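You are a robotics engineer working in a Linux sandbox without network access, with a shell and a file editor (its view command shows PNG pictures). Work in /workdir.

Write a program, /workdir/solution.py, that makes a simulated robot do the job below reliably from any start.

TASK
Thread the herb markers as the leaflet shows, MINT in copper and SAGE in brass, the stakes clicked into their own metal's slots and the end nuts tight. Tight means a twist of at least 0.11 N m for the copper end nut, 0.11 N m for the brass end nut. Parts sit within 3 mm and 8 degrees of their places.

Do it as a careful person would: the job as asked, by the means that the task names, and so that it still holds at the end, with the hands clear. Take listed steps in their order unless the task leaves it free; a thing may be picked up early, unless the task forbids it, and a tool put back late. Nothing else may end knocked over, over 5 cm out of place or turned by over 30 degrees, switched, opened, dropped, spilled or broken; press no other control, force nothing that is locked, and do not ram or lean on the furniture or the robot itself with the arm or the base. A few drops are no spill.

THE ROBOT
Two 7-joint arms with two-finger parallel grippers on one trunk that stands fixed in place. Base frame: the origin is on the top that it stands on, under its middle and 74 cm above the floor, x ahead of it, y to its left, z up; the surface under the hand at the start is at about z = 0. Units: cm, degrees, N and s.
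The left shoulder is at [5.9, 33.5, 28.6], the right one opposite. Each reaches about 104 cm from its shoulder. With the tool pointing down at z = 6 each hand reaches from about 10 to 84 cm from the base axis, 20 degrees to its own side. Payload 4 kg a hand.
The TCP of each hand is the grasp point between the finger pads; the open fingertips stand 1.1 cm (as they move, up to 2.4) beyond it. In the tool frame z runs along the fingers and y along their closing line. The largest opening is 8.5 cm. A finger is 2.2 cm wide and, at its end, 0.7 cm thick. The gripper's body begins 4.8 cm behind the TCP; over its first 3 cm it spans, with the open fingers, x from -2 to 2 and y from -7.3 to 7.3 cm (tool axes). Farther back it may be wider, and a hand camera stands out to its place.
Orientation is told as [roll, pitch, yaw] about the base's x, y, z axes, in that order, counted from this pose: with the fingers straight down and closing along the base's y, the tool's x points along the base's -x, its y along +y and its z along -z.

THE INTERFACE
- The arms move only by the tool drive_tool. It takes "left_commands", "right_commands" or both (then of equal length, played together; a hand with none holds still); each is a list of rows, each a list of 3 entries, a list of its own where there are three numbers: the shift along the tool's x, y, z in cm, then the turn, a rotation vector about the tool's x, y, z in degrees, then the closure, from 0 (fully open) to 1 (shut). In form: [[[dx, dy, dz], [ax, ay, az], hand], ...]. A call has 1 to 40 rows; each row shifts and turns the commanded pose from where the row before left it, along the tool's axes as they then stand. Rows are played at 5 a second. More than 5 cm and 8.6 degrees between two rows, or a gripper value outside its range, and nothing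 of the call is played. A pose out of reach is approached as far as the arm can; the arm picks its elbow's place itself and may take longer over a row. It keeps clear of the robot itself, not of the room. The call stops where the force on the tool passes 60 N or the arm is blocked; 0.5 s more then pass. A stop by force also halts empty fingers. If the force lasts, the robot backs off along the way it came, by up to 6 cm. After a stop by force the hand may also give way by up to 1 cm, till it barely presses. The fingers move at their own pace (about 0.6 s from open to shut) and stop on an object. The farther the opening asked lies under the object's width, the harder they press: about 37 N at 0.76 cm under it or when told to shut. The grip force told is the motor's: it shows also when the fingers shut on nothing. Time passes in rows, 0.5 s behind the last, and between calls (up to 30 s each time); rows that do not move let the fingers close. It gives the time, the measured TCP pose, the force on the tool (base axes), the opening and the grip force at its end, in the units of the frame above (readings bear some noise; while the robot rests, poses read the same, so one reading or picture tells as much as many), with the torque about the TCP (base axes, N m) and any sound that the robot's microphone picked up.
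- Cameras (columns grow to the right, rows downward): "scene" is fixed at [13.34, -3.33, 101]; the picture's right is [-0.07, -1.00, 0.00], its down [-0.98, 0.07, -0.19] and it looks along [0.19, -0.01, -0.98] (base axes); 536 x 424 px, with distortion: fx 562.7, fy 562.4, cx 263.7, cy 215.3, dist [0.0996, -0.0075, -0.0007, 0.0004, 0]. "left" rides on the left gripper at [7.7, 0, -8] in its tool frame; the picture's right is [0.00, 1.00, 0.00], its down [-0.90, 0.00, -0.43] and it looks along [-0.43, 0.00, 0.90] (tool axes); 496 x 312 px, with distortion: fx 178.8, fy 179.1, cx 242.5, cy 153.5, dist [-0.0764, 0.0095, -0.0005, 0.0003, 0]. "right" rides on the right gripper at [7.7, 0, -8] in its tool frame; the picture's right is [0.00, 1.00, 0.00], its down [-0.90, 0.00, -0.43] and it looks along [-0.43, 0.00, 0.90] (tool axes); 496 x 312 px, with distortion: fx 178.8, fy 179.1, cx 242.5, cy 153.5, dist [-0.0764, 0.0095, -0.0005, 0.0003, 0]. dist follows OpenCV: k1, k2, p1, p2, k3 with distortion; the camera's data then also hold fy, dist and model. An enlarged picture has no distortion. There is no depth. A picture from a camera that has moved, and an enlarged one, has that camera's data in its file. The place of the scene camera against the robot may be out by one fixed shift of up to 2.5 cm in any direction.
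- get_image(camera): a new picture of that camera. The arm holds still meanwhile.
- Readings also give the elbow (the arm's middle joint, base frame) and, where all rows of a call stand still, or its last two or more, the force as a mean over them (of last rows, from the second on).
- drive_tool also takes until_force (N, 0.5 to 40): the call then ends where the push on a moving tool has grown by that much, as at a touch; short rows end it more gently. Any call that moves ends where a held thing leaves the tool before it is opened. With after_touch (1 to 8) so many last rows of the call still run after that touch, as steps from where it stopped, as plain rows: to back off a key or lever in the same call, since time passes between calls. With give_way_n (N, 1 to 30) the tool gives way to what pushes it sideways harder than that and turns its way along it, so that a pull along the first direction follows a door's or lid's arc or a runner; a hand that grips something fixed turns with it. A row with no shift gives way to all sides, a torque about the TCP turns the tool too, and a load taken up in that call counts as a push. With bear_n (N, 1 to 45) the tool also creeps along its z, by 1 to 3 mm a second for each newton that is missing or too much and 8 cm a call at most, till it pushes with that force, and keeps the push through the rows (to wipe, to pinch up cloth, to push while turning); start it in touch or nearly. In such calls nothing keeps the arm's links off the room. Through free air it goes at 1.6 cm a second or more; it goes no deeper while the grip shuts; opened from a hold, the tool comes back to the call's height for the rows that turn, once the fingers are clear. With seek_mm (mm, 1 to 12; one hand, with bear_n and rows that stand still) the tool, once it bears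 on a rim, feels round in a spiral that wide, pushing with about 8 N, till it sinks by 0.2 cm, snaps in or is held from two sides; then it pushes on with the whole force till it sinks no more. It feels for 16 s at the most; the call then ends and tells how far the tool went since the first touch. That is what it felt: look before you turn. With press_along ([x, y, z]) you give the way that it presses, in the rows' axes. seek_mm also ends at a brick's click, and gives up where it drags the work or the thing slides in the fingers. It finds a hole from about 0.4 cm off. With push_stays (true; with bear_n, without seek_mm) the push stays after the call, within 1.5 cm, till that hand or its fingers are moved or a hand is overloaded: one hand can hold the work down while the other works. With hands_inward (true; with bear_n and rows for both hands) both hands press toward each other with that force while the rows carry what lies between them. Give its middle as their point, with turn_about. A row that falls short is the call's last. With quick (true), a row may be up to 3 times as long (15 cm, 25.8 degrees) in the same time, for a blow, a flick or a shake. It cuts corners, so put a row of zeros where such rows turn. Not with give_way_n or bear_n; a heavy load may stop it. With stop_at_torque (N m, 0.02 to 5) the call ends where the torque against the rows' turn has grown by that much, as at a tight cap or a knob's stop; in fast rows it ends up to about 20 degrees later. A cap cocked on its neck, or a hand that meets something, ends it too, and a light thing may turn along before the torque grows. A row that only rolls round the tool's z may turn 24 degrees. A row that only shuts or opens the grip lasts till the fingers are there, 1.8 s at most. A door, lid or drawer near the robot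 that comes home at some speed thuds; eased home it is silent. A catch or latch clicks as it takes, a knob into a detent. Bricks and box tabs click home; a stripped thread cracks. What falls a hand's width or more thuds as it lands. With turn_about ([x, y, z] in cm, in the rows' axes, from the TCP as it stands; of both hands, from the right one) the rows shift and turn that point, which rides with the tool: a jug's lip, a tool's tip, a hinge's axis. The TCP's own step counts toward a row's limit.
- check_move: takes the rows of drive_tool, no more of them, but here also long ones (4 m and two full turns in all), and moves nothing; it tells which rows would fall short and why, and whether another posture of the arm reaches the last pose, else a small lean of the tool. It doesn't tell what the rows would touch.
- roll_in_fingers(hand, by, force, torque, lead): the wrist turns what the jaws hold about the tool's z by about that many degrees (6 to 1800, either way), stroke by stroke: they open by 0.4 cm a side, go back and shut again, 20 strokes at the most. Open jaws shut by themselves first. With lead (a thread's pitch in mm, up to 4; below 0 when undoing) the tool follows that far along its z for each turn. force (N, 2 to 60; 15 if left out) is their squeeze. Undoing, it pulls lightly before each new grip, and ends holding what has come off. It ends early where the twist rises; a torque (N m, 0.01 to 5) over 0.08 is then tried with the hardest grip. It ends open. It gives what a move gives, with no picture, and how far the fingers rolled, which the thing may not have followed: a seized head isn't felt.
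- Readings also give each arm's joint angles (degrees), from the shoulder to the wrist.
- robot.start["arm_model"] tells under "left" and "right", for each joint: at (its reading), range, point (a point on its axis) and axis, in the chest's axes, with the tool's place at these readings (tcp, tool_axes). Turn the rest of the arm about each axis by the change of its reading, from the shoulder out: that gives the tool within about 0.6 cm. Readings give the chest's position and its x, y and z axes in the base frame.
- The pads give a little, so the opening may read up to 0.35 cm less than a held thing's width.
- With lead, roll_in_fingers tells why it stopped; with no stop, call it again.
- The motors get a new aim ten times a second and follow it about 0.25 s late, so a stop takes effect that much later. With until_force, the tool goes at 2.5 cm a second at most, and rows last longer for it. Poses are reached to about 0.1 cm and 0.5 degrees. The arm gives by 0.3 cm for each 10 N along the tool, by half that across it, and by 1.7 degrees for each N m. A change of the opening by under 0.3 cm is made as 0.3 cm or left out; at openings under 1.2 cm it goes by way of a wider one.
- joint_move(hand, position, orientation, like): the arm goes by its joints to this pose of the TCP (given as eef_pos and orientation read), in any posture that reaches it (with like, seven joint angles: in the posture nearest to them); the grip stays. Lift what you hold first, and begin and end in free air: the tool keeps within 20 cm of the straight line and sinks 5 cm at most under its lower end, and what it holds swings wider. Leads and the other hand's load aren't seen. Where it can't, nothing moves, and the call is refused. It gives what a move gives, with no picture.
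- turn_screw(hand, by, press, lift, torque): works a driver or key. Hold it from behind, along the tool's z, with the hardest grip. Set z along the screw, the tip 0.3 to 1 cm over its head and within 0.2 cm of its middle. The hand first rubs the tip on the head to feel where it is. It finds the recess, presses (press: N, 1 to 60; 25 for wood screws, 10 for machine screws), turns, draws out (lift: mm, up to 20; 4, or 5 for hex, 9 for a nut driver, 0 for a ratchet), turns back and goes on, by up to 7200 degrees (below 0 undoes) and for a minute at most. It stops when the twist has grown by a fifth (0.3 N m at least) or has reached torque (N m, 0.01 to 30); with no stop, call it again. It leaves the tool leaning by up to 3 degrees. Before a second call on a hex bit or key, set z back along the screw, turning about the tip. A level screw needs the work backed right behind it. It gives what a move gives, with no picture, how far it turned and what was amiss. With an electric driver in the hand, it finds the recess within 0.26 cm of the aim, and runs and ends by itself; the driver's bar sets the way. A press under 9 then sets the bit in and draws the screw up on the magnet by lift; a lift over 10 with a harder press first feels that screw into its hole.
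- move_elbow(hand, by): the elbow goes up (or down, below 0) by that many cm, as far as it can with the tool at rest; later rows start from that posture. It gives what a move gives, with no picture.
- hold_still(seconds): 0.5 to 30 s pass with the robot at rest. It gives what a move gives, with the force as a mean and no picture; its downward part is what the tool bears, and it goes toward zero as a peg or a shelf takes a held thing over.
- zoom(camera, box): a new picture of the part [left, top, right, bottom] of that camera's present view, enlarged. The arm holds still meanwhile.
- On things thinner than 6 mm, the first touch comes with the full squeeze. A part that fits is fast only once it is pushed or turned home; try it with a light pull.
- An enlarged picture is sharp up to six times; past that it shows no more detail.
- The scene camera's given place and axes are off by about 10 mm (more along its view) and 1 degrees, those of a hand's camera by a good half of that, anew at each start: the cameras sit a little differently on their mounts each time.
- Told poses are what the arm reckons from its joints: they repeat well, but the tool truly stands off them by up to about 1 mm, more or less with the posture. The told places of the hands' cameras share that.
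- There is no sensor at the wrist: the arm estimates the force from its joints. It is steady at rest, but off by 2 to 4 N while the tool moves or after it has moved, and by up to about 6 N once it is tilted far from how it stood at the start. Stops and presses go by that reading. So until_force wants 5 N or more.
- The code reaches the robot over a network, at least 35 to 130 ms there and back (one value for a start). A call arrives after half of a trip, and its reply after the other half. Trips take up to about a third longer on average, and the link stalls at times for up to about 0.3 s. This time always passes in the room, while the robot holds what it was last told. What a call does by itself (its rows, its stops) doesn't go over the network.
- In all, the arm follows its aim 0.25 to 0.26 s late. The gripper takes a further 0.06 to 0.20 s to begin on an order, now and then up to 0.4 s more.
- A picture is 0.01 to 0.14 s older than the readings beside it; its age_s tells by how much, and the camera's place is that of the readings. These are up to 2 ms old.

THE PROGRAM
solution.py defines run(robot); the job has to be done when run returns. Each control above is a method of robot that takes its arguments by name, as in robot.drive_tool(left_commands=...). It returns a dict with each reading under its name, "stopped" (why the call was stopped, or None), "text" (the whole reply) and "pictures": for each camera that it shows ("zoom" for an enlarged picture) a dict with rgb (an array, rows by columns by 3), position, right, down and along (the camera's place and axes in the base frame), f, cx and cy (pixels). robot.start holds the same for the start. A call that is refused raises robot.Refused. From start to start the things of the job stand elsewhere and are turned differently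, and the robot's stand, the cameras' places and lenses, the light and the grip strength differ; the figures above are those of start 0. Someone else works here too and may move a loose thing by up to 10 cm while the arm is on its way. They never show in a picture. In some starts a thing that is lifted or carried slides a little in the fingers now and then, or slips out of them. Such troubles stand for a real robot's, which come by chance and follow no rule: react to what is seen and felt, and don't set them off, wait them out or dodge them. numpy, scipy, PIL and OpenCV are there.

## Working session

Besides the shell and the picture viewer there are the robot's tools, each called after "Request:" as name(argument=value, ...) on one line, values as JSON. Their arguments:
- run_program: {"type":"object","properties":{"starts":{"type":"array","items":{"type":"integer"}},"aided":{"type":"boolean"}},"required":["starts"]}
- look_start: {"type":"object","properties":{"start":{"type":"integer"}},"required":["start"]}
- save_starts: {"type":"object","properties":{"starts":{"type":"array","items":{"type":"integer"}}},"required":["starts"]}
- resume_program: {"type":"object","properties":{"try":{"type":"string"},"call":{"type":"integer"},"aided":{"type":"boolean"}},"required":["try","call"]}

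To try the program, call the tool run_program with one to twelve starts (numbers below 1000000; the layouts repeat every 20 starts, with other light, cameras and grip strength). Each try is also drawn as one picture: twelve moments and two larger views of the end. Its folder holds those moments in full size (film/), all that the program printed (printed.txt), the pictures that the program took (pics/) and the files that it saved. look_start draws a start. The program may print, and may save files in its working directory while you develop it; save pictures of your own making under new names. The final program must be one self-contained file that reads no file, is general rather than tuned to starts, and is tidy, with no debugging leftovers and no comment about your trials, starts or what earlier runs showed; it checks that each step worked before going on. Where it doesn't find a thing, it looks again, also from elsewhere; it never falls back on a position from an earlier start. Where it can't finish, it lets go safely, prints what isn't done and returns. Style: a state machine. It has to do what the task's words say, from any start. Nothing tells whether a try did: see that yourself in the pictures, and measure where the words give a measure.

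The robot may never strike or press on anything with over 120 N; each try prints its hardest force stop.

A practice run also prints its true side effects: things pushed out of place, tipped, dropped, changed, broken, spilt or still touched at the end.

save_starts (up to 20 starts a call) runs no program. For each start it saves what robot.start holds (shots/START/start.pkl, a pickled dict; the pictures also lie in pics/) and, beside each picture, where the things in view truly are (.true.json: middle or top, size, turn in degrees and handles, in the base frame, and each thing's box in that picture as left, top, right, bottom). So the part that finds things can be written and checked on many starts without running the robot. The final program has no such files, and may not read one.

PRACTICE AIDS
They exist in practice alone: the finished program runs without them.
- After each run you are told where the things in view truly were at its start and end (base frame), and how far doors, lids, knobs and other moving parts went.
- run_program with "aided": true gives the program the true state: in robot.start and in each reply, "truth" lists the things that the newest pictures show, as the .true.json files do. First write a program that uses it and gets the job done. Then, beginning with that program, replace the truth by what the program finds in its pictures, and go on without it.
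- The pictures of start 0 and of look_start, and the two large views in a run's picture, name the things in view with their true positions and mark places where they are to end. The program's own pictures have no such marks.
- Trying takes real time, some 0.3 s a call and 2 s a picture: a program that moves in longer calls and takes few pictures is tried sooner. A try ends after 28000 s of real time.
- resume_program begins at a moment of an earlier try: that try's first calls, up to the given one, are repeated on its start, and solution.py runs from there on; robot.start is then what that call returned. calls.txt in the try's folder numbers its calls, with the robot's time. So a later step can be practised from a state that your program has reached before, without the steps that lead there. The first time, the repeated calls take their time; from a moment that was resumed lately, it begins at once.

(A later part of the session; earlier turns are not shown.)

Request:
resume_program(try="runs/031_start19", call=509, aided=true)

```text
start 19: the program ran to its end; ended at 1036 s after 13 calls; force stops 0; side effects: none; picture: runs/033_start19/film.png
truly, at the start (base frame, cm): threading jig middle [28.4, -12.0, 3.7], turned 6.0 degrees; round glass bead middle [26.8, -43.8, 1.4], turned 140.0 degrees; teal letter bead middle [37.2, 7.5, 0.9], turned -62.0 degrees; pink letter bead middle [22.9, 4.7, 1.7], turned -157.0 degrees; yellow letter bead middle [19.0, 1.1, 0.9], turned 65.0 degrees; red letter bead middle [25.5, 18.8, 1.7], turned -16.0 degrees; round glass bead middle [16.0, -31.8, 0.6], turned -115.0 degrees; blue letter bead middle [35.3, 1.4, 1.3], turned 48.0 degrees; green letter bead middle [27.7, 13.3, 1.7], turned -164.0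 degrees; orange letter bead middle [38.2, 13.0, 0.9], turned 152.0 degrees; purple letter bead middle [26.5, 25.8, 0.9], turned 89.0 degrees; copper marker stake middle [28.0, -28.5, 2.8], turned -90.0 degrees; copper end nut middle [38.4, -45.9, 0.9], turned -107.0 degrees; brass marker stake middle [28.0, -34.0, 2.8], turned -90.0 degrees; brass end nut middle [17.0, -43.7, 1.7], turned -6.0 degrees; leaflet middle [52.3, -2.4, 13.3], turned -94.0 degrees
truly, at the end (base frame, cm): threading jig middle [28.4, -12.1, 3.7], turned 7.0 degrees; round glass bead middle [23.9, -12.6, 9.2], turned 133.0 degrees; teal letter bead middle [23.9, -12.6, 10.7], turned -82.0 degrees; pink letter bead middle [23.9, -12.6, 12.5], turned -172.0 degrees; yellow letter bead middle [24.0, -12.5, 14.3], turned 99.0 degrees; red letter bead middle [23.9, -12.5, 16.1], turned 9.0 degrees; round glass bead middle [32.8, -11.6, 9.2], turned -162.0 degrees; blue letter bead middle [32.9, -11.6, 10.7], turned 10.0 degrees; green letter bead middle [32.9, -11.5, 12.5], turned -172.0 degrees; orange letter bead middle [32.8, -11.6, 14.3], turned 7.0 degrees; purple letter bead middle [32.9, -11.5, 16.1], turned 8.0 degrees; copper marker stake middle [23.9, -12.6, 9.5], turned 7.0 degrees; copper end nut middle [23.9, -12.6, 18.2], turned 24.0 degrees; brass marker stake middle [32.8, -11.6, 9.5], turned 7.0 degrees; brass end nut middle [17.0, -43.7, 1.7], turned -6.0 degrees; grey letter bead middle [32.4, 5.7, 1.7], turned -80.0 degrees
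.1, -0.2, -180.0] gap 3.4 F [0.0, 2.5, 2.0] J [-17.6, 21.2, -82.4, 123.3, 25.2, 56.6, -78.8] None None None [('thr', [28.4, -12.1, 3.7], 7.0), ('red', [23.9, -12.5, 16.1], 9.0), ('cop', [23.9, -12.6, 18.3], -93.0)]
roll 941.1 [23.94, -12.57, 19.95] [0.1, 0.0, 79.9] gap 2.56 F [1.0, 2.1, 0.7] J [13.2, 5.8, -37.6, 124.1, 4.4, 51.4, -153.5] 100.0 2 None [('thr', [28.4, -12.1, 3.7], 7.0), ('red', [23.9, -12.5, 16.1], 9.0), ('cop', [23.9, -12.6, 18.3], 167.0)]
roll 961.3 [23.94, -12.57, 19.91] [0.4, -0.1, 99.8] gap 2.56 F [1.8, 2.2, 1.3] J [15.4, 5.7, -34.9, 124.1, 3.7, 51.4, -132.7] 100.0 2 None [('thr', [28.4, -12.1, 3.7], 7.0), ('red', [23.9, -12.5, 16.1], 9.0), ('cop', [23.9, -12.6, 18.3], 65.0)]
roll 981.8 [23.94, -12.58, 19.84] [0.3, -0.2, 119.6] gap 2.59 F [1.8, 2.9, 0.5] J [17.2, 5.6, -33.2, 124.2, 3.5, 51.3, -112.8] 100.0 2 None [('thr', [28.4, -12.1, 3.7], 7.0), ('red', [23.9, -12.6, 16.1], 9.0), ('cop', [23.9, -12.6, 18.2], -36.0)]
roll 995.4 [23.94, -12.62, 19.79] [0.2, -0.1, 79.8] gap 2.45 F [1.7, 0.6, 0.9] J [22.4, 5.1, -27.4, 124.6, 2.7, 51.0, -151.6] 100.0 2 None [('thr', [28.4, -12.1, 3.7], 7.0), ('red', [23.9, -12.6, 16.1], 9.0), ('cop', [23.9, -12.6, 18.2], -136.0)]
roll 1015.8 [23.93, -12.58, 19.72] [-0.2, -0.3, 99.8] gap 2.59 F [-0.2, 1.4, 1.2] J [23.1, 4.9, -26.8, 124.9, 2.7, 50.4, -131.7] 100.0 2 None [('thr', [28.4, -12.1, 3.7], 7.0), ('red', [23.9, -12.5, 16.1], 9.0), ('cop', [23.9, -12.6, 18.2], 124.0)]
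roll 1035.9 [23.92, -12.59, 19.63] [-0.4, -0.5, 119.8] gap 2.48 F [2.2, 1.9, 0.5] J [23.1, 4.8, -26.4, 125.2, 2.3, 50.0, -111.1] 100.0 2 None [('thr', [28.4, -12.1, 3.7], 7.0), ('red', [23.9, -12.5, 16.1], 9.0), ('cop', [23.9, -12.6, 18.2], 24.0)]
time_s: 1035.9
left_eef_pos: [40.02, 40.01, 31.97]
left_orientation: [0.2, 0.2, 59.8]
left_wrist_force: [0.4, -1.3, -2.4]
left_mean force: [0.4, -1.25, -2.39]
left_wrist_torque: [0.35, 0.0, -0.08]
left_finger_gap: 3.04
left_grip_force: 0.1
left_joint angles: [-65.4, 15.2, -67.2, 96.4, 14.2, 78.2, 116.1]
left_elbow: [9.5, 42.89, 69.31]
right_eef_pos: [23.92, -12.59, 19.63]
right_orientation: [-0.4, -0.5, 119.8]
right_wrist_force: [2.2, 1.9, 0.5]
right_mean force: [2.27, 1.88, 0.46]
right_wrist_torque: [-0.2, 0.37, -0.01]
right_finger_gap: 2.48
right_grip_force: 0.1
right_joint angles: [23.1, 4.8, -26.4, 125.2, 2.3, 50.0, -111.1]
right_elbow: [9.2, -32.28, 70.51]
chest position: [0.01, -0.02, 28.56]
chest axes: [[1.0, 0.0, 0.0], [0.0, 1.0, 0.0], [0.0, 0.0, 1.0]]
fingers rolled: 100.0
strokes: 2
```

```bash
cd /workdir && cp /tmp/sol_A.py solution.py; cat runs/033_start19/printed.txt | cut -c1-420
```

```text
start 933.4 [23.93, -12.5, 19.96] [0.1, -0.2, -180.0] gap 3.4 F [0.0, 2.5, 2.0] J [-17.6, 21.2, -82.4, 123.3, 25.2, 56.6, -78.8] None None None [('thr', [28.4, -12.1, 3.7], 7.0), ('red', [23.9, -12.5, 16.1], 9.0), ('cop', [23.9, -12.6, 18.3], -93.0)]
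roll 941.1 [23.94, -12.57, 19.95] [0.1, 0.0, 79.9] gap 2.56 F [1.0, 2.1, 0.7] J [13.2, 5.8, -37.6, 124.1, 4.4, 51.4, -153.5] 100.0 2 None [('thr', [28.4, -12.1, 3.7], 7.0), ('red', [23.9, -12.5, 16.1], 9.0), ('cop', [23.9, -12.6, 18.3], 167.0)]
roll 961.3 [23.94, -12.57, 19.91] [0.4, -0.1, 99.8] gap 2.56 F [1.8, 2.2, 1.3] J [15.4, 5.7, -34.9, 124.1, 3.7, 51.4, -132.7] 100.0 2 None [('thr', [28.4, -12.1, 3.7], 7.0), ('red', [23.9, -12.5, 16.1], 9.0), ('cop', [23.9, -12.6, 18.3], 65.0)]
roll 981.8 [23.94, -12.58, 19.84] [0.3, -0.2, 119.6] gap 2.59 F [1.8, 2.9, 0.5] J [17.2, 5.6, -33.2, 124.2, 3.5, 51.3, -112.8] 100.0 2 None [('thr', [28.4, -12.1, 3.7], 7.0), ('red', [23.9, -12.6, 16.1], 9.0), ('cop', [23.9, -12.6, 18.2], -36.0)]
roll 995.4 [23.94, -12.62, 19.79] [0.2, -0.1, 79.8] gap 2.45 F [1.7, 0.6, 0.9] J [22.4, 5.1, -27.4, 124.6, 2.7, 51.0, -151.6] 100.0 2 None [('thr', [28.4, -12.1, 3.7], 7.0), ('red', [23.9, -12.6, 16.1], 9.0), ('cop', [23.9, -12.6, 18.2], -136.0)]
roll 1015.8 [23.93, -12.58, 19.72] [-0.2, -0.3, 99.8] gap 2.59 F [-0.2, 1.4, 1.2] J [23.1, 4.9, -26.8, 124.9, 2.7, 50.4, -131.7] 100.0 2 None [('thr', [28.4, -12.1, 3.7], 7.0), ('red', [23.9, -12.5, 16.1], 9.0), ('cop', [23.9, -12.6, 18.2], 124.0)]
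roll 1035.9 [23.92, -12.59, 19.63] [-0.4, -0.5, 119.8] gap 2.48 F [2.2, 1.9, 0.5] J [23.1, 4.8, -26.4, 125.2, 2.3, 50.0, -111.1] 100.0 2 None [('thr', [28.4, -12.1, 3.7], 7.0), ('red', [23.9, -12.5, 16.1], 9.0), ('cop', [23.9, -12.6, 18.2], 24.0)]
time_s: 1035.9
left_eef_pos: [40.02, 40.01, 31.97]
left_orientation: [0.2, 0.2, 59.8]
left_wrist_force: [0.4, -1.3, -2.4]
left_mean force: [0.4, -1.25, -2.39]
left_wrist_torque: [0.35, 0.0, -0.08]
left_finger_gap: 3.04
left_grip_force: 0.1
left_joint angles: [-65.4, 15.2, -67.2, 96.4, 14.2, 78.2, 116.1]
left_elbow: [9.5, 42.89, 69.31]
right_eef_pos: [23.92, -12.59, 19.63]
right_orientation: [-0.4, -0.5, 119.8]
right_wrist_force: [2.2, 1.9, 0.5]
right_mean force: [2.27, 1.88, 0.46]
right_wrist_torque: [-0.2, 0.37, -0.01]
right_finger_gap: 2.48
right_grip_force: 0.1
right_joint angles: [23.1, 4.8, -26.4, 125.2, 2.3, 50.0, -111.1]
right_elbow: [9.2, -32.28, 70.51]
chest position: [0.01, -0.02, 28.56]
chest axes: [[1.0, 0.0, 0.0], [0.0, 1.0, 0.0], [0.0, 0.0, 1.0]]
fingers rolled: 100.0
strokes: 2
```

```bash
cd /workdir; ls; md5sum solution.py /tmp/sol_A.py; wc -l dev/*.py solution.py; cat build.sh; cat probe_roll.py
```

```text
__pycache__
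build.sh
cmprec.py
data
dev
e1.py
e10.py
e2.py
e3.py
e4.py
e5.py
e6.py
e7.py
e8.py
e9.py
ed.py
endpics.py
evrec.py
lib.py
mkrec.py
mkresume.py
mock.py
montage.py
moves.py
off.py
pics
plainpics.py
probe_roll.py
runs
shots
show.py
showrec.py
solution.py
start0
summ.py
t1.py
t10.py
t11.py
t12.py
t13.py
t14.py
t15.py
t16.py
t17.py
t18.py
t19.py
t2.py
t20.py
t21.py
t22.py
t23.py
t24.py
t25.py
t26.py
t27.py
t28.py
t3.py
t30.py
t31.py
t32.py
t33.py
t34.py
t35.py
t36.py
t37.py
t38.py
t39.py
t4.py
t40.py
t41.py
t42.py
t43.py
t44.py
t45.py
t46.py
t47.py
t48.py
t49.py
t5.py
t50.py
t51.py
t52.py
t53.py
t54.py
t55.py
t56.py
t57.py
t58.py
t59.py
t6.py
t60.py
t61.py
t62.py
t63.py
t64.py
t65.py
t66.py
t67.py
t68.py
t69.py
t7.py
t70.py
t71.py
t72.py
t73.py
t74.py
t75.py
t76.py
t77.py
t78.py
t8.py
t9.py
tr.sh
v
4acee687bab9df704a09d91de1e8effd  solution.py
4acee687bab9df704a09d91de1e8effd  /tmp/sol_A.py
    86 dev/a_geom.py
    63 dev/b_arm.py
   104 dev/c_room.py
   101 dev/d_view.py
   194 dev/e_fit.py
   307 dev/f_rig.py
    62 dev/g_shapes.py
    47 dev/h_calib.py
    93 dev/i_survey.py
   330 dev/j_parts.py
   213 dev/k_bench.py
   228 dev/l_plan.py
   637 dev/m_job.py
    34 dev/x0.py
    41 dev/x1.py
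    48 dev/x2.py
    52 dev/x3.py
    40 dev/x4.py
     6 dev/x5.py
    16 dev/x6.py
    40 dev/x_dev.py
     1 dev/x_dp.py
    19 dev/x_drop.py
     2 dev/x_ds.py
   117 dev/x_log.py
     1 dev/x_res.py
     2 dev/x_resume.py
  2465 solution.py
  5349 total
#!/bin/bash
cd /workdir; cat dev/[a-w]_*.py $(for x in "$@"; do echo dev/$x.py; done) > solution.py; python3 -m py_compile solution.py && wc solution.py
import numpy as np
def run(robot):
    s=dict(robot.start)
    hand=min(('left','right'),key=lambda h:s[h+'_eef_pos'][2]); height=s[hand+'_eef_pos'][2]
    cl=1-3.4/8.5
    def show(tag,r):
        print(tag,r[hand+'_eef_pos'],r[hand+'_orientation'],'gap',r[hand+'_finger_gap'],'F',r[hand+'_wrist_force'],r.get('fingers rolled'),r['stopped'])
        t=robot.get_image(camera=hand).get('truth') or []
        t+=robot.get_image(camera='scene').get('truth') or []
        print('   ',{x['name'][:10]:(x.get('centre'),x.get('yaw',x.get('turn'))) for x in t if x['name'].split()[0] in('threading','teal','pink','yellow','red','copper') and 'centre' in x})
    t=robot.get_image(camera='scene').get('truth'); print(t[0])
    show('start',s)
    for i in range(6):
        r=robot.roll_in_fingers(hand=hand,by=480,force=15,torque=0.17,lead=0.8)
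        show('roll',r)
        dz=r[hand+'_eef_pos'][2]-height
        r=robot.drive_tool(**{hand+'_commands':[[[0,0,dz],[0,0,0],cl]]})
        if i==4: break
    show('end',r)
```

```bash
cd /workdir; cat dev/m_job.py
```

```text
# ---------------------------------------------------------------- the job

Step = collections.namedtuple("Step", "metal kind")
STEPS = [Step(metal, None) for metal in WORDS] + [Step(metal, GLASS_BEAD) for metal in WORDS]
STEPS += [Step(metal, CUBES[WORDS[metal][-layer]]) for layer in (1, 2, 3, 4) for metal in ("brass", "copper")]
STEPS += [Step(metal, NUTS[metal]) for metal in WORDS]

OVERVIEWS = np.array([(30, 23, 0), (30, -23, 0), (31, 0, 0), (21, 12, 0), (21, -12, 0), (43, 14, 0), (43, -14, 0),
                      (24, 34, 0), (24, -38, 0), (42, 34, 0), (42, -38, 0)], float)
CALIBRATION_VIEWS = ((-45, 0, 7), (-135, 0, -7), (-180, 25, 0), (-225, 0, 7), (-90, -20, -7), (0, 20, 0), (45, 0, -7))
OVER_RODS = JIG_TOP + ROD_TIP + 6.5
TOUCH, HARDEST_PUSH = 6.0, 50.0
NUT_TORQUE, NUT_PITCH, NUT_TURNS = 0.17, 0.8, 4.5
TWIST_ALLOWANCE = 1.5
MOST_SETBACKS = 12

State = enum.Enum("State", "SURVEY CALIBRATE NEXT_STEP SEARCH FIND_STAKE PICK_STAKE HAND_OVER INSERT PRESS "
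                           "RETAKE FIND_PART PICK_PART SET_DOWN THREAD START_NUT TIGHTEN CHECK SQUARE RECOVER "
                           "WITHDRAW END")


class Hold:
    """What the working hand holds: the thing's pose in the tool frame and its width between the pads."""

    def __init__(self, frame, width):
        self.frame, self.width = frame, width


class Job:
    """A state machine: each state is the method of the same name, which gives the state that follows."""

    def __init__(self, robot):
        self.rig = Rig(robot)
        self.bench = Bench(self.rig)
        self.steps = list(STEPS)
        self.overviews, self.wide_views = [], list(self.rig.lenses.values())
        self.uncalibrated = list(HANDS)
        self.hand, self.hold, self.spot = HANDS[0], None, None
        self.ways_out = {}
        self.last_seen = self.on_rod = None
        self.placed = self.tight = False
        self.setbacks = self.searches = self.misses = self.checks = 0
        self.failed = State.SURVEY

    def run(self, state=State.SURVEY):
        while state is not State.END:
            try:
                state = getattr(self, state.name.lower())()
            except Setback as setback:
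                print(f"{state.name}: {setback}")
                self.setbacks += 1
                self.failed = self.failed if state is State.RECOVER else state
                state = State.END if self.setbacks > MOST_SETBACKS + 3 else State.RECOVER
        for step in self.steps:
            print(f"Not done: {self.describe(step)}")

    @staticmethod
    def describe(step):
        return f"{step.kind.name} on the {step.metal} stake" if step.kind else f"{step.metal} stake in its slot"

    @property
    def step(self):
        return self.steps[0]

    @property
    def finding(self):
        return State.FIND_PART if self.step.kind else State.FIND_STAKE

    def hand_for(self, place):
        return "left" if place[1] > self.bench.jig[1, 3] / 2 else "right"

    def with_either_hand(self, action):
        """Does something with the working hand; where that cannot reach, the other one takes over."""
        try:
            return action()
        except OutOfReach:
            self.rig.park(self.hand)
            self.hand = OTHER[self.hand]
            return action()

    # --- holding

    def take_hold(self, frame, width):
        self.hold = Hold(frame, width)
        self.rig.loads[self.hand] = np.array([[*frame[:3, 3], 1.3]]) if self.step.kind else stake_balls(frame)

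    def end_hold(self):
        self.rig.loads[self.hand], self.hold = NO_LOAD, None

    def held_pose(self):
        return self.rig.tool(self.hand) @ self.hold.frame

    def slipped_out(self):
        return self.rig.gap(self.hand) < 0.55 * self.hold.width

    def check_hold(self):
        if self.slipped_out():
            raise Setback("it has slipped out of the fingers")

    def measure_hold(self, leeway=0.07):
        """Looks at how a part or a hanging stake sits in the fingers; tells whether it was to be seen."""
        self.check_hold()
        frame, kind = self.held_pose(), self.step.kind
        if kind:
            found = in_fingers(kind, frame, self.rig.look(self.hand, frame[:3, 3], 2.0), leeway)
        else:
            found = hanging_stake(frame, self.rig.look(self.hand, carry(frame, np.outer((-BLADE, 2), Z)), 1.0))
        if found is not None:
            self.take_hold(inverse(self.rig.tool(self.hand)) @ found, self.hold.width)
        return found is not None

    def carry_to(self, goal, posture):
        self.rig.travel(self.hand, goal, posture)
        self.check_hold()

    def routing(self):
        """The state that deals with what is held."""
        if self.misses >= 2:
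            return State.SET_DOWN
        if not self.step.kind:
            if angle_between(self.hold.frame[:3, 2], -Z) < 25:
                return State.INSERT
            return State.HAND_OVER if rod_grasps(self.hold.frame) else State.SET_DOWN
        return State.THREAD if readiness(self.step.kind, self.hold.frame, self.hold.width) <= 1 else State.SET_DOWN

    # --- close quarters

    def mark_way_out(self, hand, direction, goal):
        self.ways_out[hand] = (direction, goal[:3, 3] @ direction)

    def come_out(self, hand):
        """Takes a hand back from close quarters into free air."""
        if hand in self.ways_out:
            (direction, level), here = self.ways_out[hand], self.rig.aims[hand]
            self.rig.go(hand, shifted(here, direction * max(level - here[:3, 3] @ direction, 0)), 2.0)
            del self.ways_out[hand]

    def feel_to(self, hand, goal, step, slack=0.0):
        """A slow move that ends at a touch; tells whether it came within the slack of its goal."""
        arrived = self.rig.glide(hand, goal, step, until_force=TOUCH)
        return arrived or np.linalg.norm(self.rig.tool(hand)[:3, 3] - goal[:3, 3]) < slack

    def pick_up(self, plan, tool):
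        """Comes down on a thing as planned and shuts the fingers on it."""
        rig, hand = self.rig, self.hand
        self.mark_way_out(hand, Z, shifted(tool, LIFT * Z))
        rig.go(hand, tool @ pose(place=-2.4 * Z))
        if not self.feel_to(hand, tool, 0.5, 0.2):
            raise Setback("the fingers met something on their way down")
        if not min(plan.width, 1.8) - 0.3 < rig.grip(hand, 0) < plan.width + 0.3:
            raise Setback("the fingers did not close on it")
        self.take_hold(plan.held, plan.width)

    def close_on_rod(self, hand):
        if abs(self.rig.grip(hand, 0) - ROD_WIDTH) > 0.2:
            raise Setback("the fingers did not close on the rod")

    def ease_in(self, level):
        """Gets what is held past a rim and under a height: first by bearing on it, then by feeling round as well."""
        rig, hand = self.rig, self.hand
        for search in ({}, {"seek_mm": 4}):
            self.check_hold()
            if self.held_pose()[2, 3] > level:
                down = rig.tool(hand)[:3, :3].T @ -Z
                rig.drive(hand, rig.rest_rows(hand, 10), bear_n=8, press_along=down.tolist(), **search)
                rig.aims[hand] = rig.tool(hand)
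        self.check_hold()
        return self.held_pose()[2, 3] <= level

    def mark_placed(self):
        """From here on the thing counts as being on its rod or in its slot, till a check shows otherwise."""
        self.placed, self.checks = True, 0
        self.bench.stacks.setdefault(self.step.metal, [])
        self.bench.publish()
        self.mark_way_out(self.hand, Z, pose(place=Z * OVER_RODS))

    def leave_on_rod(self):
        """Lets go of what has been put in its place and lifts the hand off the rod."""
        self.mark_placed()
        self.rig.grip(self.hand, 3.0)
        self.end_hold()
        self.come_out(self.hand)
        return State.CHECK

    # --- looking

    def check_jig(self):
        """Looks at the jig, so that the next moves go by where it stands now."""
        moved = self.bench.track_jig(self.rig.look(self.hand, carry(self.bench.jig, JIG_CORNERS), 1.0))
        if moved is None:
            moved = self.bench.track_jig(self.rig.look_round(self.hand))
        if moved is None or moved > 1.5:
            raise Setback("the jig is not where it was")

    def overview(self, middle):
        hand = "left" if middle[1] >= 0 else "right"
        tool = self.rig.viewpoint(middle, 45, 0, 11)
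        self.rig.park(OTHER[hand])
        if not self.rig.reaches(hand, [tool]) or self.rig.hand_room(hand, tool)[0] < 2:
            tool = self.rig.take_vantage(hand, middle, 40, 11)[0]
        else:
            self.rig.travel(hand, tool)
        corners = grid((-21, 21), (-30, 30), [0.0]) @ turn(Z, heading(tool[:3, 0])).T
        return hand, self.rig.look(hand, middle + corners)

    def look_in_stereo(self, points, spare, shunned=()):
        second = self.with_either_hand(
            lambda: self.rig.take_vantage(self.hand, np.mean(points, axis=0), 21, 0, (-7, 7), shunned))[1]
        views = [self.rig.look(self.hand, points, spare)]
        self.rig.go(self.hand, second)
        return views + [self.rig.look(self.hand, points, spare)]

    # --- states: getting to know the bench

    def survey(self):
        for middle in OVERVIEWS[len(self.overviews):max(len(self.overviews) + 1, 3)]:
            hand, view = self.overview(middle)
            self.overviews.append(view)
            self.wide_views.append(self.rig.look_round(hand))
        self.bench.find_fixtures(self.overviews, self.wide_views)
        return State.CALIBRATE

    def calibrate(self):
        rig, bench, hand, views = self.rig, self.bench, self.uncalibrated[0], []
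        rig.park(OTHER[hand])
        rig.screens = bench.leaflet
        for yaw, lean, aside in CALIBRATION_VIEWS:
            tool = rig.viewpoint(bench.jig[:3, 3], 20, yaw + 15 * rig.arms[hand].side + 20 * self.setbacks, lean, aside)
            if len(views) < 6 and rig.hand_room(hand, tool)[0] > 2 and rig.reaches(hand, [tool]):
                rig.travel(hand, tool)
                views.append(rig.look(hand, carry(bench.jig, JIG_CORNERS), 1.5))
        jig = settle_eye(views, bench.jig)
        if jig is None:
            bench.track_jig(self.overview(bench.jig[:3, 3] * (1, 1, 0))[1])
            raise Setback("the views of the jig do not agree")
        self.uncalibrated.pop(0)
        bench.jig = copper_first(jig, views)
        bench.publish()
        if self.uncalibrated:
            return State.CALIBRATE
        bench.find_surroundings(self.overviews, self.wide_views)
        for view, middle in zip(self.overviews, OVERVIEWS):
            view.screens += rig.screens
            bench.take_in(view, middle, ON_RAILS)
        return State.NEXT_STEP

    def next_step(self):
        self.setbacks = self.searches = self.misses = 0
        self.last_seen, self.placed, self.tight = None, False, False
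        return self.finding if self.steps else State.WITHDRAW

    def search(self):
        """Takes another overview, beginning where the thing was last seen."""
        middles = list(OVERVIEWS)
        if self.last_seen is not None:
            last = np.clip(self.last_seen, (20, -36, 0), (44, 32, 0))
            middles = [last] + sorted(middles, key=lambda middle: np.linalg.norm(middle - last))
        if self.searches >= len(middles):
            print(f"Nothing is to be found for: {self.describe(self.step)}")
            return State.WITHDRAW
        middle, self.searches = middles[self.searches], self.searches + 1
        view = self.overview(middle)[1]
        if view.frames(carry(self.bench.jig, JIG_CORNERS)).all():
            self.bench.track_jig(view)
        self.bench.track_boards(view)
        self.bench.take_in(view, middle, 1.5)
        return self.finding

    # --- states: the stakes

    def find_stake(self):
        metal, bench = self.step.metal, self.bench
        if metal not in bench.stakes:
            return State.SEARCH
        guess = bench.stakes[metal]
        self.hand, self.last_seen = self.hand_for(guess[:3, 3]), guess[:3, 3]
        crosswise = [pose(downward(heading(guess[:3, 2]) + yaw)) for yaw in (90, -90)]
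        views = self.look_in_stereo(carry(guess, STAKE_ENDS), 2.0, crosswise)
        bench.note_stake(metal, locate_stake(metal, guess, views))
        return State.PICK_STAKE if metal in bench.stakes else State.SEARCH

    def pick_stake(self):
        rig, metal = self.rig, self.step.metal
        stake, self.searches = self.bench.stakes[metal], 0
        plan = self.with_either_hand(lambda: plan_stake_grasp(rig, self.hand, metal, stake))
        rig.grip(self.hand, plan.opening)
        rig.travel(self.hand, plan.hover, plan.posture)
        view = rig.look(self.hand, carry(stake, np.outer((-BLADE, 4), Z)), 1.0)
        seen, share = fit(STAKE, stake, [view], (0.3, 0.3, 0.02, 0.01, 0.01, 1), (0.3, 0.2, 0.1, 0.05), np.eye(3))
        if share < 0.4:
            raise Setback("the stake is not where it was")
        self.pick_up(plan, seen @ inverse(stake) @ plan.tool)
        self.bench.note_stake(metal, None)
        self.come_out(self.hand)
        return self.routing()

    def hand_over(self):
        """The other hand takes the stake's rod end on, so that it can hold the stake upright."""
        rig, giver, taker = self.rig, self.hand, OTHER[self.hand]
        self.check_hold()
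        rig.park(taker)
        self.misses += 1
        giving, posture, grasp = plan_hand_over(rig, giver, self.hold.frame)
        self.carry_to(giving, posture)
        rig.grip(taker, 3.0)
        guess = self.held_pose()
        (before, _), posture = rig.choose(taker, [(0, [guess @ grasp @ pose(place=-9 * Z), guess @ grasp])])
        rig.travel(taker, before, posture)
        self.check_hold()
        stake = offered_stake(guess, rig.look(giver, carry(guess, np.outer((-BLADE, 2), Z)), 1.5),
                              rig.look(taker, carry(guess, STAKE_ENDS), 2.5))
        if stake is None:
            raise Setback("the stake is not to be seen between the fingers")
        self.take_hold(inverse(rig.tool(giver)) @ stake, self.hold.width)
        if turn_between(stake, guess) > 25:
            return self.routing()
        tool = stake @ grasp
        rig.go(taker, tool @ pose(place=-7.5 * Z))
        self.mark_way_out(taker, -tool[:3, 2], before)
        if not self.feel_to(taker, tool, 0.5, 0.7):
            raise Setback("the fingers met something on their way to the rod")
        self.close_on_rod(taker)
        self.end_hold()
        self.hand, self.misses, frame = taker, 0, inverse(rig.tool(taker)) @ stake
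        self.take_hold(shifted(frame, -frame[1, 3] * Y), ROD_WIDTH)
        del self.ways_out[taker]
        self.mark_way_out(giver, -giving[:3, 2], giving @ pose(place=-APPROACH * Z))
        rig.grip(giver, 3.5)
        self.come_out(giver)
        return State.INSERT

    def insert(self):
        rig, bench, hand, metal = self.rig, self.bench, self.hand, self.step.metal
        rig.park(OTHER[hand])
        self.measure_hold()

        def tool_for(yaw, height):
            return bench.seat(metal) @ pose(turn(Z, yaw), Z * height) @ inverse(self.hold.frame)

        options = [(0, [tool_for(yaw, height) for height in (BLADE + 3.5, -0.6)], yaw) for yaw in (0, 180)]
        tools, posture, yaw = rig.choose(hand, [option for option in options
                                                if rig.hand_room(hand, option[1], load=NO_LOAD).min() > 0.5])
        self.carry_to(tools[0], posture)
        self.check_jig()
        self.measure_hold()
        self.mark_way_out(hand, Z, tools[0])
        self.misses += 1
        rig.go(hand, tool_for(yaw, BLADE + 1.2))
        self.measure_hold()
        rig.go(hand, rig.corrected(hand, tool_for(yaw, BLADE + 0.6)))
        rig.sounds = ""
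        self.feel_to(hand, shifted(rig.aims[hand], -1.8 * Z), 0.2)
        if not self.ease_in(JIG_TOP + BLADE - 0.9):
            raise Setback("the blade did not find the slot")
        return State.PRESS

    def press(self):
        """Slides the blade down its slot and pushes till it clicks."""
        rig, hand = self.rig, self.hand
        self.mark_placed()
        spare = self.held_pose()[2, 3] - JIG_TOP - 0.7
        if spare > 0:
            self.feel_to(hand, shifted(rig.aims[hand], -spare * Z), 0.5)
            self.ease_in(JIG_TOP + 1.1)
        aim = rig.aims[hand]
        for _ in range(30):
            clicked, aim = "snap" in rig.sounds or "click" in rig.sounds, shifted(aim, -0.3 * Z)
            rig.glide(hand, aim, 0.15)
            if clicked or rig.state["stopped"] or rig.force(hand)[2] > HARDEST_PUSH:
                break
            rig.aims[hand] = aim
        if not rig.state["stopped"]:
            rig.aims[hand] = aim
            rig.glide(hand, rig.tool(hand))
        return self.leave_on_rod()

    def retake(self):
        """Takes hold of the rod of a stake that stands in its slot but is not home."""
        self.misses += 1
        height = self.on_rod[2, 3] + ROD_TIP + PALM + 0.6
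        self.come_round(heading(self.bench.jig[:3, 0]) + np.array([0, 180]), height, [])
        self.close_on_rod(self.hand)
        self.take_hold(inverse(self.rig.tool(self.hand)) @ self.on_rod, ROD_WIDTH)
        self.rig.sounds = ""
        return State.PRESS

    # --- states: the small parts

    def find_part(self):
        spot = self.bench.likeliest(self.step.kind, self.searches / 3)
        if spot is None:
            return State.SEARCH
        self.spot, self.hand = spot, self.hand_for(spot.place)
        if spot.kind is self.step.kind:
            return State.PICK_PART
        spot.looks.append(self.rig.tool(self.hand))
        views = self.look_in_stereo([spot.place], 2.0, spot.looks[:-1])
        spot.looks[-1] = views[0].tool
        self.bench.identify(spot, views)
        if spot.kind is None and not self.searches:
            self.last_seen = spot.place
            return State.SEARCH
        return State.FIND_PART

    def pick_part(self):
        rig, spot, kind = self.rig, self.spot, self.step.kind
        self.last_seen, self.searches, plans = spot.place, 0, []
        for hand in (self.hand, OTHER[self.hand]):
            if not plans or plans[0][0].cost > 11:
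                rig.park(OTHER[hand])
                plans += [(plan, hand) for plan in [plan_grasp(rig, hand, spot)] if plan]
        spot.kind, spot.looks = None, []
        if not plans:
            raise Setback(f"there is no way to grasp the {kind.name}")
        plan, hand = min(plans, key=lambda pair: pair[0].cost)
        self.hand = hand
        spot.grasps.append(plan.tool)
        rig.park(OTHER[hand])
        rig.grip(hand, plan.opening)
        rig.travel(hand, plan.hover, plan.posture)
        seen = follow(kind, spot.frame, rig.look(hand, spot.place, 2.2))
        if seen is None:
            raise Setback(f"the {kind.name} is not where it was")
        tool = (seen @ inverse(spot.frame) if kind.letter else pose(place=seen[:3, 3] - spot.place)) @ plan.tool
        self.pick_up(plan, tool)
        self.bench.remove(spot)
        self.measure_hold(0.4)
        self.come_out(hand)
        return self.routing()

    def put_down(self):
        rig, hand, kind = self.rig, self.hand, self.step.kind
        for _ in range(3):
            held = self.hold.frame
            (above, tool), posture = plan_set_down(rig, self.bench, hand, kind, held, self.hold.width)
            self.carry_to(above, posture)
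            if kind:
                self.measure_hold()
            if np.linalg.norm((held - self.hold.frame)[:3, 3]) < 0.15 and turn_between(held, self.hold.frame) < 6:
                break
        self.mark_way_out(hand, Z, above)
        rig.go(hand, shifted(tool, 2 * Z))
        self.lower_and_let_go(tool)

    def lower_and_let_go(self, tool):
        rig, hand = self.rig, self.hand
        self.feel_to(hand, tool, 0.4)
        self.last_seen = self.held_pose()[:3, 3]
        if not self.step.kind:
            self.bench.note_stake(self.step.metal, self.held_pose())
        self.mark_way_out(hand, Z, shifted(rig.aims[hand], LIFT * Z))
        rig.grip(hand, self.hold.width + 1.4)
        self.end_hold()
        self.come_out(hand)

    def set_down(self):
        """Puts the thing on the table, to take it anew with a better grasp."""
        self.put_down()
        kind, self.misses = self.step.kind, 0
        if kind:
            self.bench.add(Spot(self.last_seen, turn(Z, kind.hue)[:2, 0] * kind.strength))
        self.setbacks += 0.5
        return self.finding if self.setbacks < MOST_SETBACKS else State.WITHDRAW

    def thread(self):
        rig, bench, hand, (metal, kind) = self.rig, self.bench, self.hand, self.step
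        rig.park(OTHER[hand])

        def tool_for(yaw, bottom):
            part = bench.seat(metal) @ pose(turn(Z, yaw + TWIST_ALLOWANCE), Z * (bottom + kind.half))
            return part @ inverse(kind.righted(self.hold.frame, -Z))

        def lowest():
            return max(bench.stack_height(metal) + 0.1, ROD_TIP + PALM + 0.35 - self.hold.frame[2, 3] - kind.half)

        options = []
        for yaw in range(0, 360, 90 if kind.letter else 30):
            tools = [tool_for(yaw, bottom) for bottom in (ROD_TIP + 3, lowest())]
            room = rig.hand_room(hand, tools, 3.0, but=(metal,), load=NO_LOAD).min()
            cost = max(2 - room, 0) if room > 0.3 else np.inf
            if kind.shape is NUT:
                posture = rig.posture(hand, tools)[0]
                cost += np.inf if posture is None else 4 - rig.arms[hand].wrist_room(posture) / 90
            options.append((cost, tools, yaw))
        tools, posture, yaw = rig.choose(hand, options)
        self.carry_to(tools[0], posture)
        self.check_jig()
        self.measure_hold()
        if self.routing() is not State.THREAD:
            return self.routing()
        self.mark_way_out(hand, Z, tools[0])
        self.misses += 1
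        rig.go(hand, tool_for(yaw, ROD_TIP + 1.2))
        rig.go(hand, rig.corrected(hand, tool_for(yaw, ROD_TIP + 0.5)))
        self.feel_to(hand, shifted(rig.aims[hand], -1.7 * Z), 0.2)
        on_tip, (least, most) = JIG_TOP + ROD_TIP + kind.half, (0.2, 0.8) if kind.shape is NUT else (0.9, np.inf)
        if not self.ease_in(on_tip - least) or self.held_pose()[2, 3] < on_tip - most:
            raise Setback(f"the {kind.name} did not find the rod")
        if kind.shape is NUT:
            return State.START_NUT
        self.feel_to(hand, shifted(rig.aims[hand], Z * (JIG_TOP + lowest() + kind.half - self.held_pose()[2, 3])), 0.5)
        return self.leave_on_rod()

    def start_nut(self):
        """Gives the nut its first turn without letting go of it."""
        rig, hand = self.rig, self.hand
        self.mark_placed()
        down = rig.tool(hand)[:3, :3].T @ -Z
        count = int(np.clip((rig.arms[hand].wrist_room(rig.joints(hand)) - 15) // 8, 1, 40))
        rig.drive(hand, [[[0.0] * 3, (8 * down).tolist(), 1.0]] * count, turn_about=self.hold.frame[:3, 3].tolist(),
                  bear_n=5, press_along=down.tolist())
        rig.aims[hand] = rig.tool(hand)
        return self.leave_on_rod()

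    def come_round(self, yaws, height, twists):
        """Lowers the open fingers round the top part of the stack, at a yaw from which the hand can twist so far."""
        rig, hand, metal, options = self.rig, self.hand, self.step.metal, []
        place = self.bench.seat(metal)[:2, 3]
        for yaw in yaws:
            tools = [pose(downward(yaw), (*place, OVER_RODS))]
            tools += [pose(downward(yaw + twist), (*place, height)) for twist in (0, *twists)]
            if rig.hand_room(hand, tools, 3.4, but=(metal,)).min() > 0.3:
                options.append((0, tools))
        (above, around, *_), posture = rig.choose(hand, options)
        rig.grip(hand, 3.4)
        rig.travel(hand, above, posture)
        self.check_jig()
        around[:2, 3] = self.bench.seat(metal)[:2, 3]
        self.mark_way_out(hand, Z, above)
        if not self.feel_to(hand, around, 0.5, 0.3):
            raise Setback("the fingers met something on their way down the stake")

    def tighten(self):
        """Screws the nut down. If it seems tight before it has had its turns, it is tried once more."""
        rig, hand = self.rig, self.hand
        self.misses += 1
        height = JIG_TOP + self.bench.stack_height(self.step.metal) + 0.6 + fingertip(1.7)
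        self.come_round(range(0, 360, 30), height, (-45, 45))
        turned = 0
        for _ in range(8):
            rig.glide(hand, shifted(rig.aims[hand], (height - rig.aims[hand][2, 3]) * Z))
            reply = rig.call("roll_in_fingers", hand=hand, by=480, force=15, torque=NUT_TORQUE, lead=NUT_PITCH)
            rig.aims[hand] = rig.tool(hand)
            turned += reply["fingers rolled"]
            if "torque asked" in str(reply["stopped"]) and (turned > 360 * NUT_TURNS or reply["fingers rolled"] < 45):
                self.tight = True
                return self.leave_on_rod()
        raise Setback("the nut does not come tight")

    def square(self):
        """Turns the top cube square to the jig."""
        rig, hand, cube = self.rig, self.hand, self.on_rod
        self.misses += 1
        twist = wrap(heading(self.bench.jig[:3, 0]) + TWIST_ALLOWANCE - heading(cube[:3, 0]), 90)
        height = max(cube[2, 3] + fingertip(1.8) - 0.5, JIG_TOP + ROD_TIP + PALM + 0.35)
        self.come_round(heading(cube[:3, 0]) + np.arange(0, 360, 90), height, [twist])
        rig.grip(hand, 1.6)
        rig.go(hand, rig.aims[hand] @ pose(turn(Z, -twist)))
        return self.leave_on_rod()

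    def check(self):
        """Looks, from another side each time, whether the thing sits in its place."""
        rig, bench, hand, (metal, kind) = self.rig, self.bench, self.hand, self.step
        self.checks += 1
        in_stack = pose(place=Z * (bench.stack_height(metal) + kind.half if kind else 0))
        here, aside = rig.aims[hand], rig.aims[hand] @ pose(place=6 * X)
        if self.checks == 1 and rig.line_room(hand, here, aside) > 1.5 and rig.reaches(hand, [here, aside]):
            rig.go(hand, aside)
        else:
            rig.take_vantage(hand, (bench.seat(metal) @ in_stack)[:3, 3] + Z, 24, -25, shunned=[here])
        bench.track_jig(rig.look(hand, carry(bench.jig, JIG_CORNERS), 1.0))
        place = bench.seat(metal) @ in_stack
        view = rig.look(hand, place[:3, 3], 2.5)
        view.screens = [screen for screen in view.screens if screen not in rig.things.get(metal, [])]
        self.on_rod = on_axis(kind, place, view)
        if self.on_rod is not None and kind in NUTS.values() and not self.tight:
            return State.TIGHTEN
        if self.on_rod is None or abs(self.on_rod[2, 3] - place[2, 3]) > 0.25:
            if self.checks < 4:
                return State.CHECK
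            if self.on_rod is not None and self.misses < 4 and (self.tight or not kind):
                return State.TIGHTEN if kind else State.RETAKE
            self.placed = self.tight = False
            if not kind:
                bench.stacks.pop(metal, None)
                bench.publish()
            raise Setback(f"not to be seen: {self.describe(self.step)}")
        askew = abs(wrap(heading(self.on_rod[:3, 0]) - heading(place[:3, 0]) - 1, 90))
        if kind and kind.letter and askew > 3.5 and self.misses < 4:
            return State.SQUARE
        if kind:
            bench.stacks[metal].append(kind)
            bench.publish()
        self.steps.pop(0)
        return State.NEXT_STEP

    # --- states: when something has gone wrong, and the end

    def recover(self):
        rig = self.rig
        if self.hold and (self.placed or self.slipped_out()):
            self.last_seen, self.searches = self.held_pose()[:3, 3], 0
            self.end_hold()
            if np.linalg.norm((self.last_seen - self.bench.seat(self.step.metal)[:3, 3])[:2]) < 3:
                self.mark_placed()
        for hand in list(self.ways_out):
            rig.aims[hand] = rig.tool(hand)
            if rig.gap(hand) < 2.4 and not (self.hold and self.hand == hand):
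                rig.grip(hand, 2.8)
            self.come_out(hand)
        if self.setbacks >= MOST_SETBACKS or not self.steps:
            return State.WITHDRAW
        if self.uncalibrated:
            return self.failed
        if self.hold:
            return self.routing()
        if self.placed:
            self.checks = max(self.checks, 1)
            return State.CHECK
        return State.SEARCH

    def withdraw(self):
        """Puts down what is still held and takes both hands clear."""
        if self.hold and self.failed is State.WITHDRAW:
            lowest = place_balls(self.rig.aims[self.hand], self.rig.loads[self.hand])[..., 2].min()
            self.lower_and_let_go(shifted(self.rig.aims[self.hand], (0.9 - lowest) * Z))
        elif self.hold:
            self.put_down()
        for hand in HANDS:
            self.rig.park(hand)
        return State.END


def run(robot):
    Job(robot).run()
```

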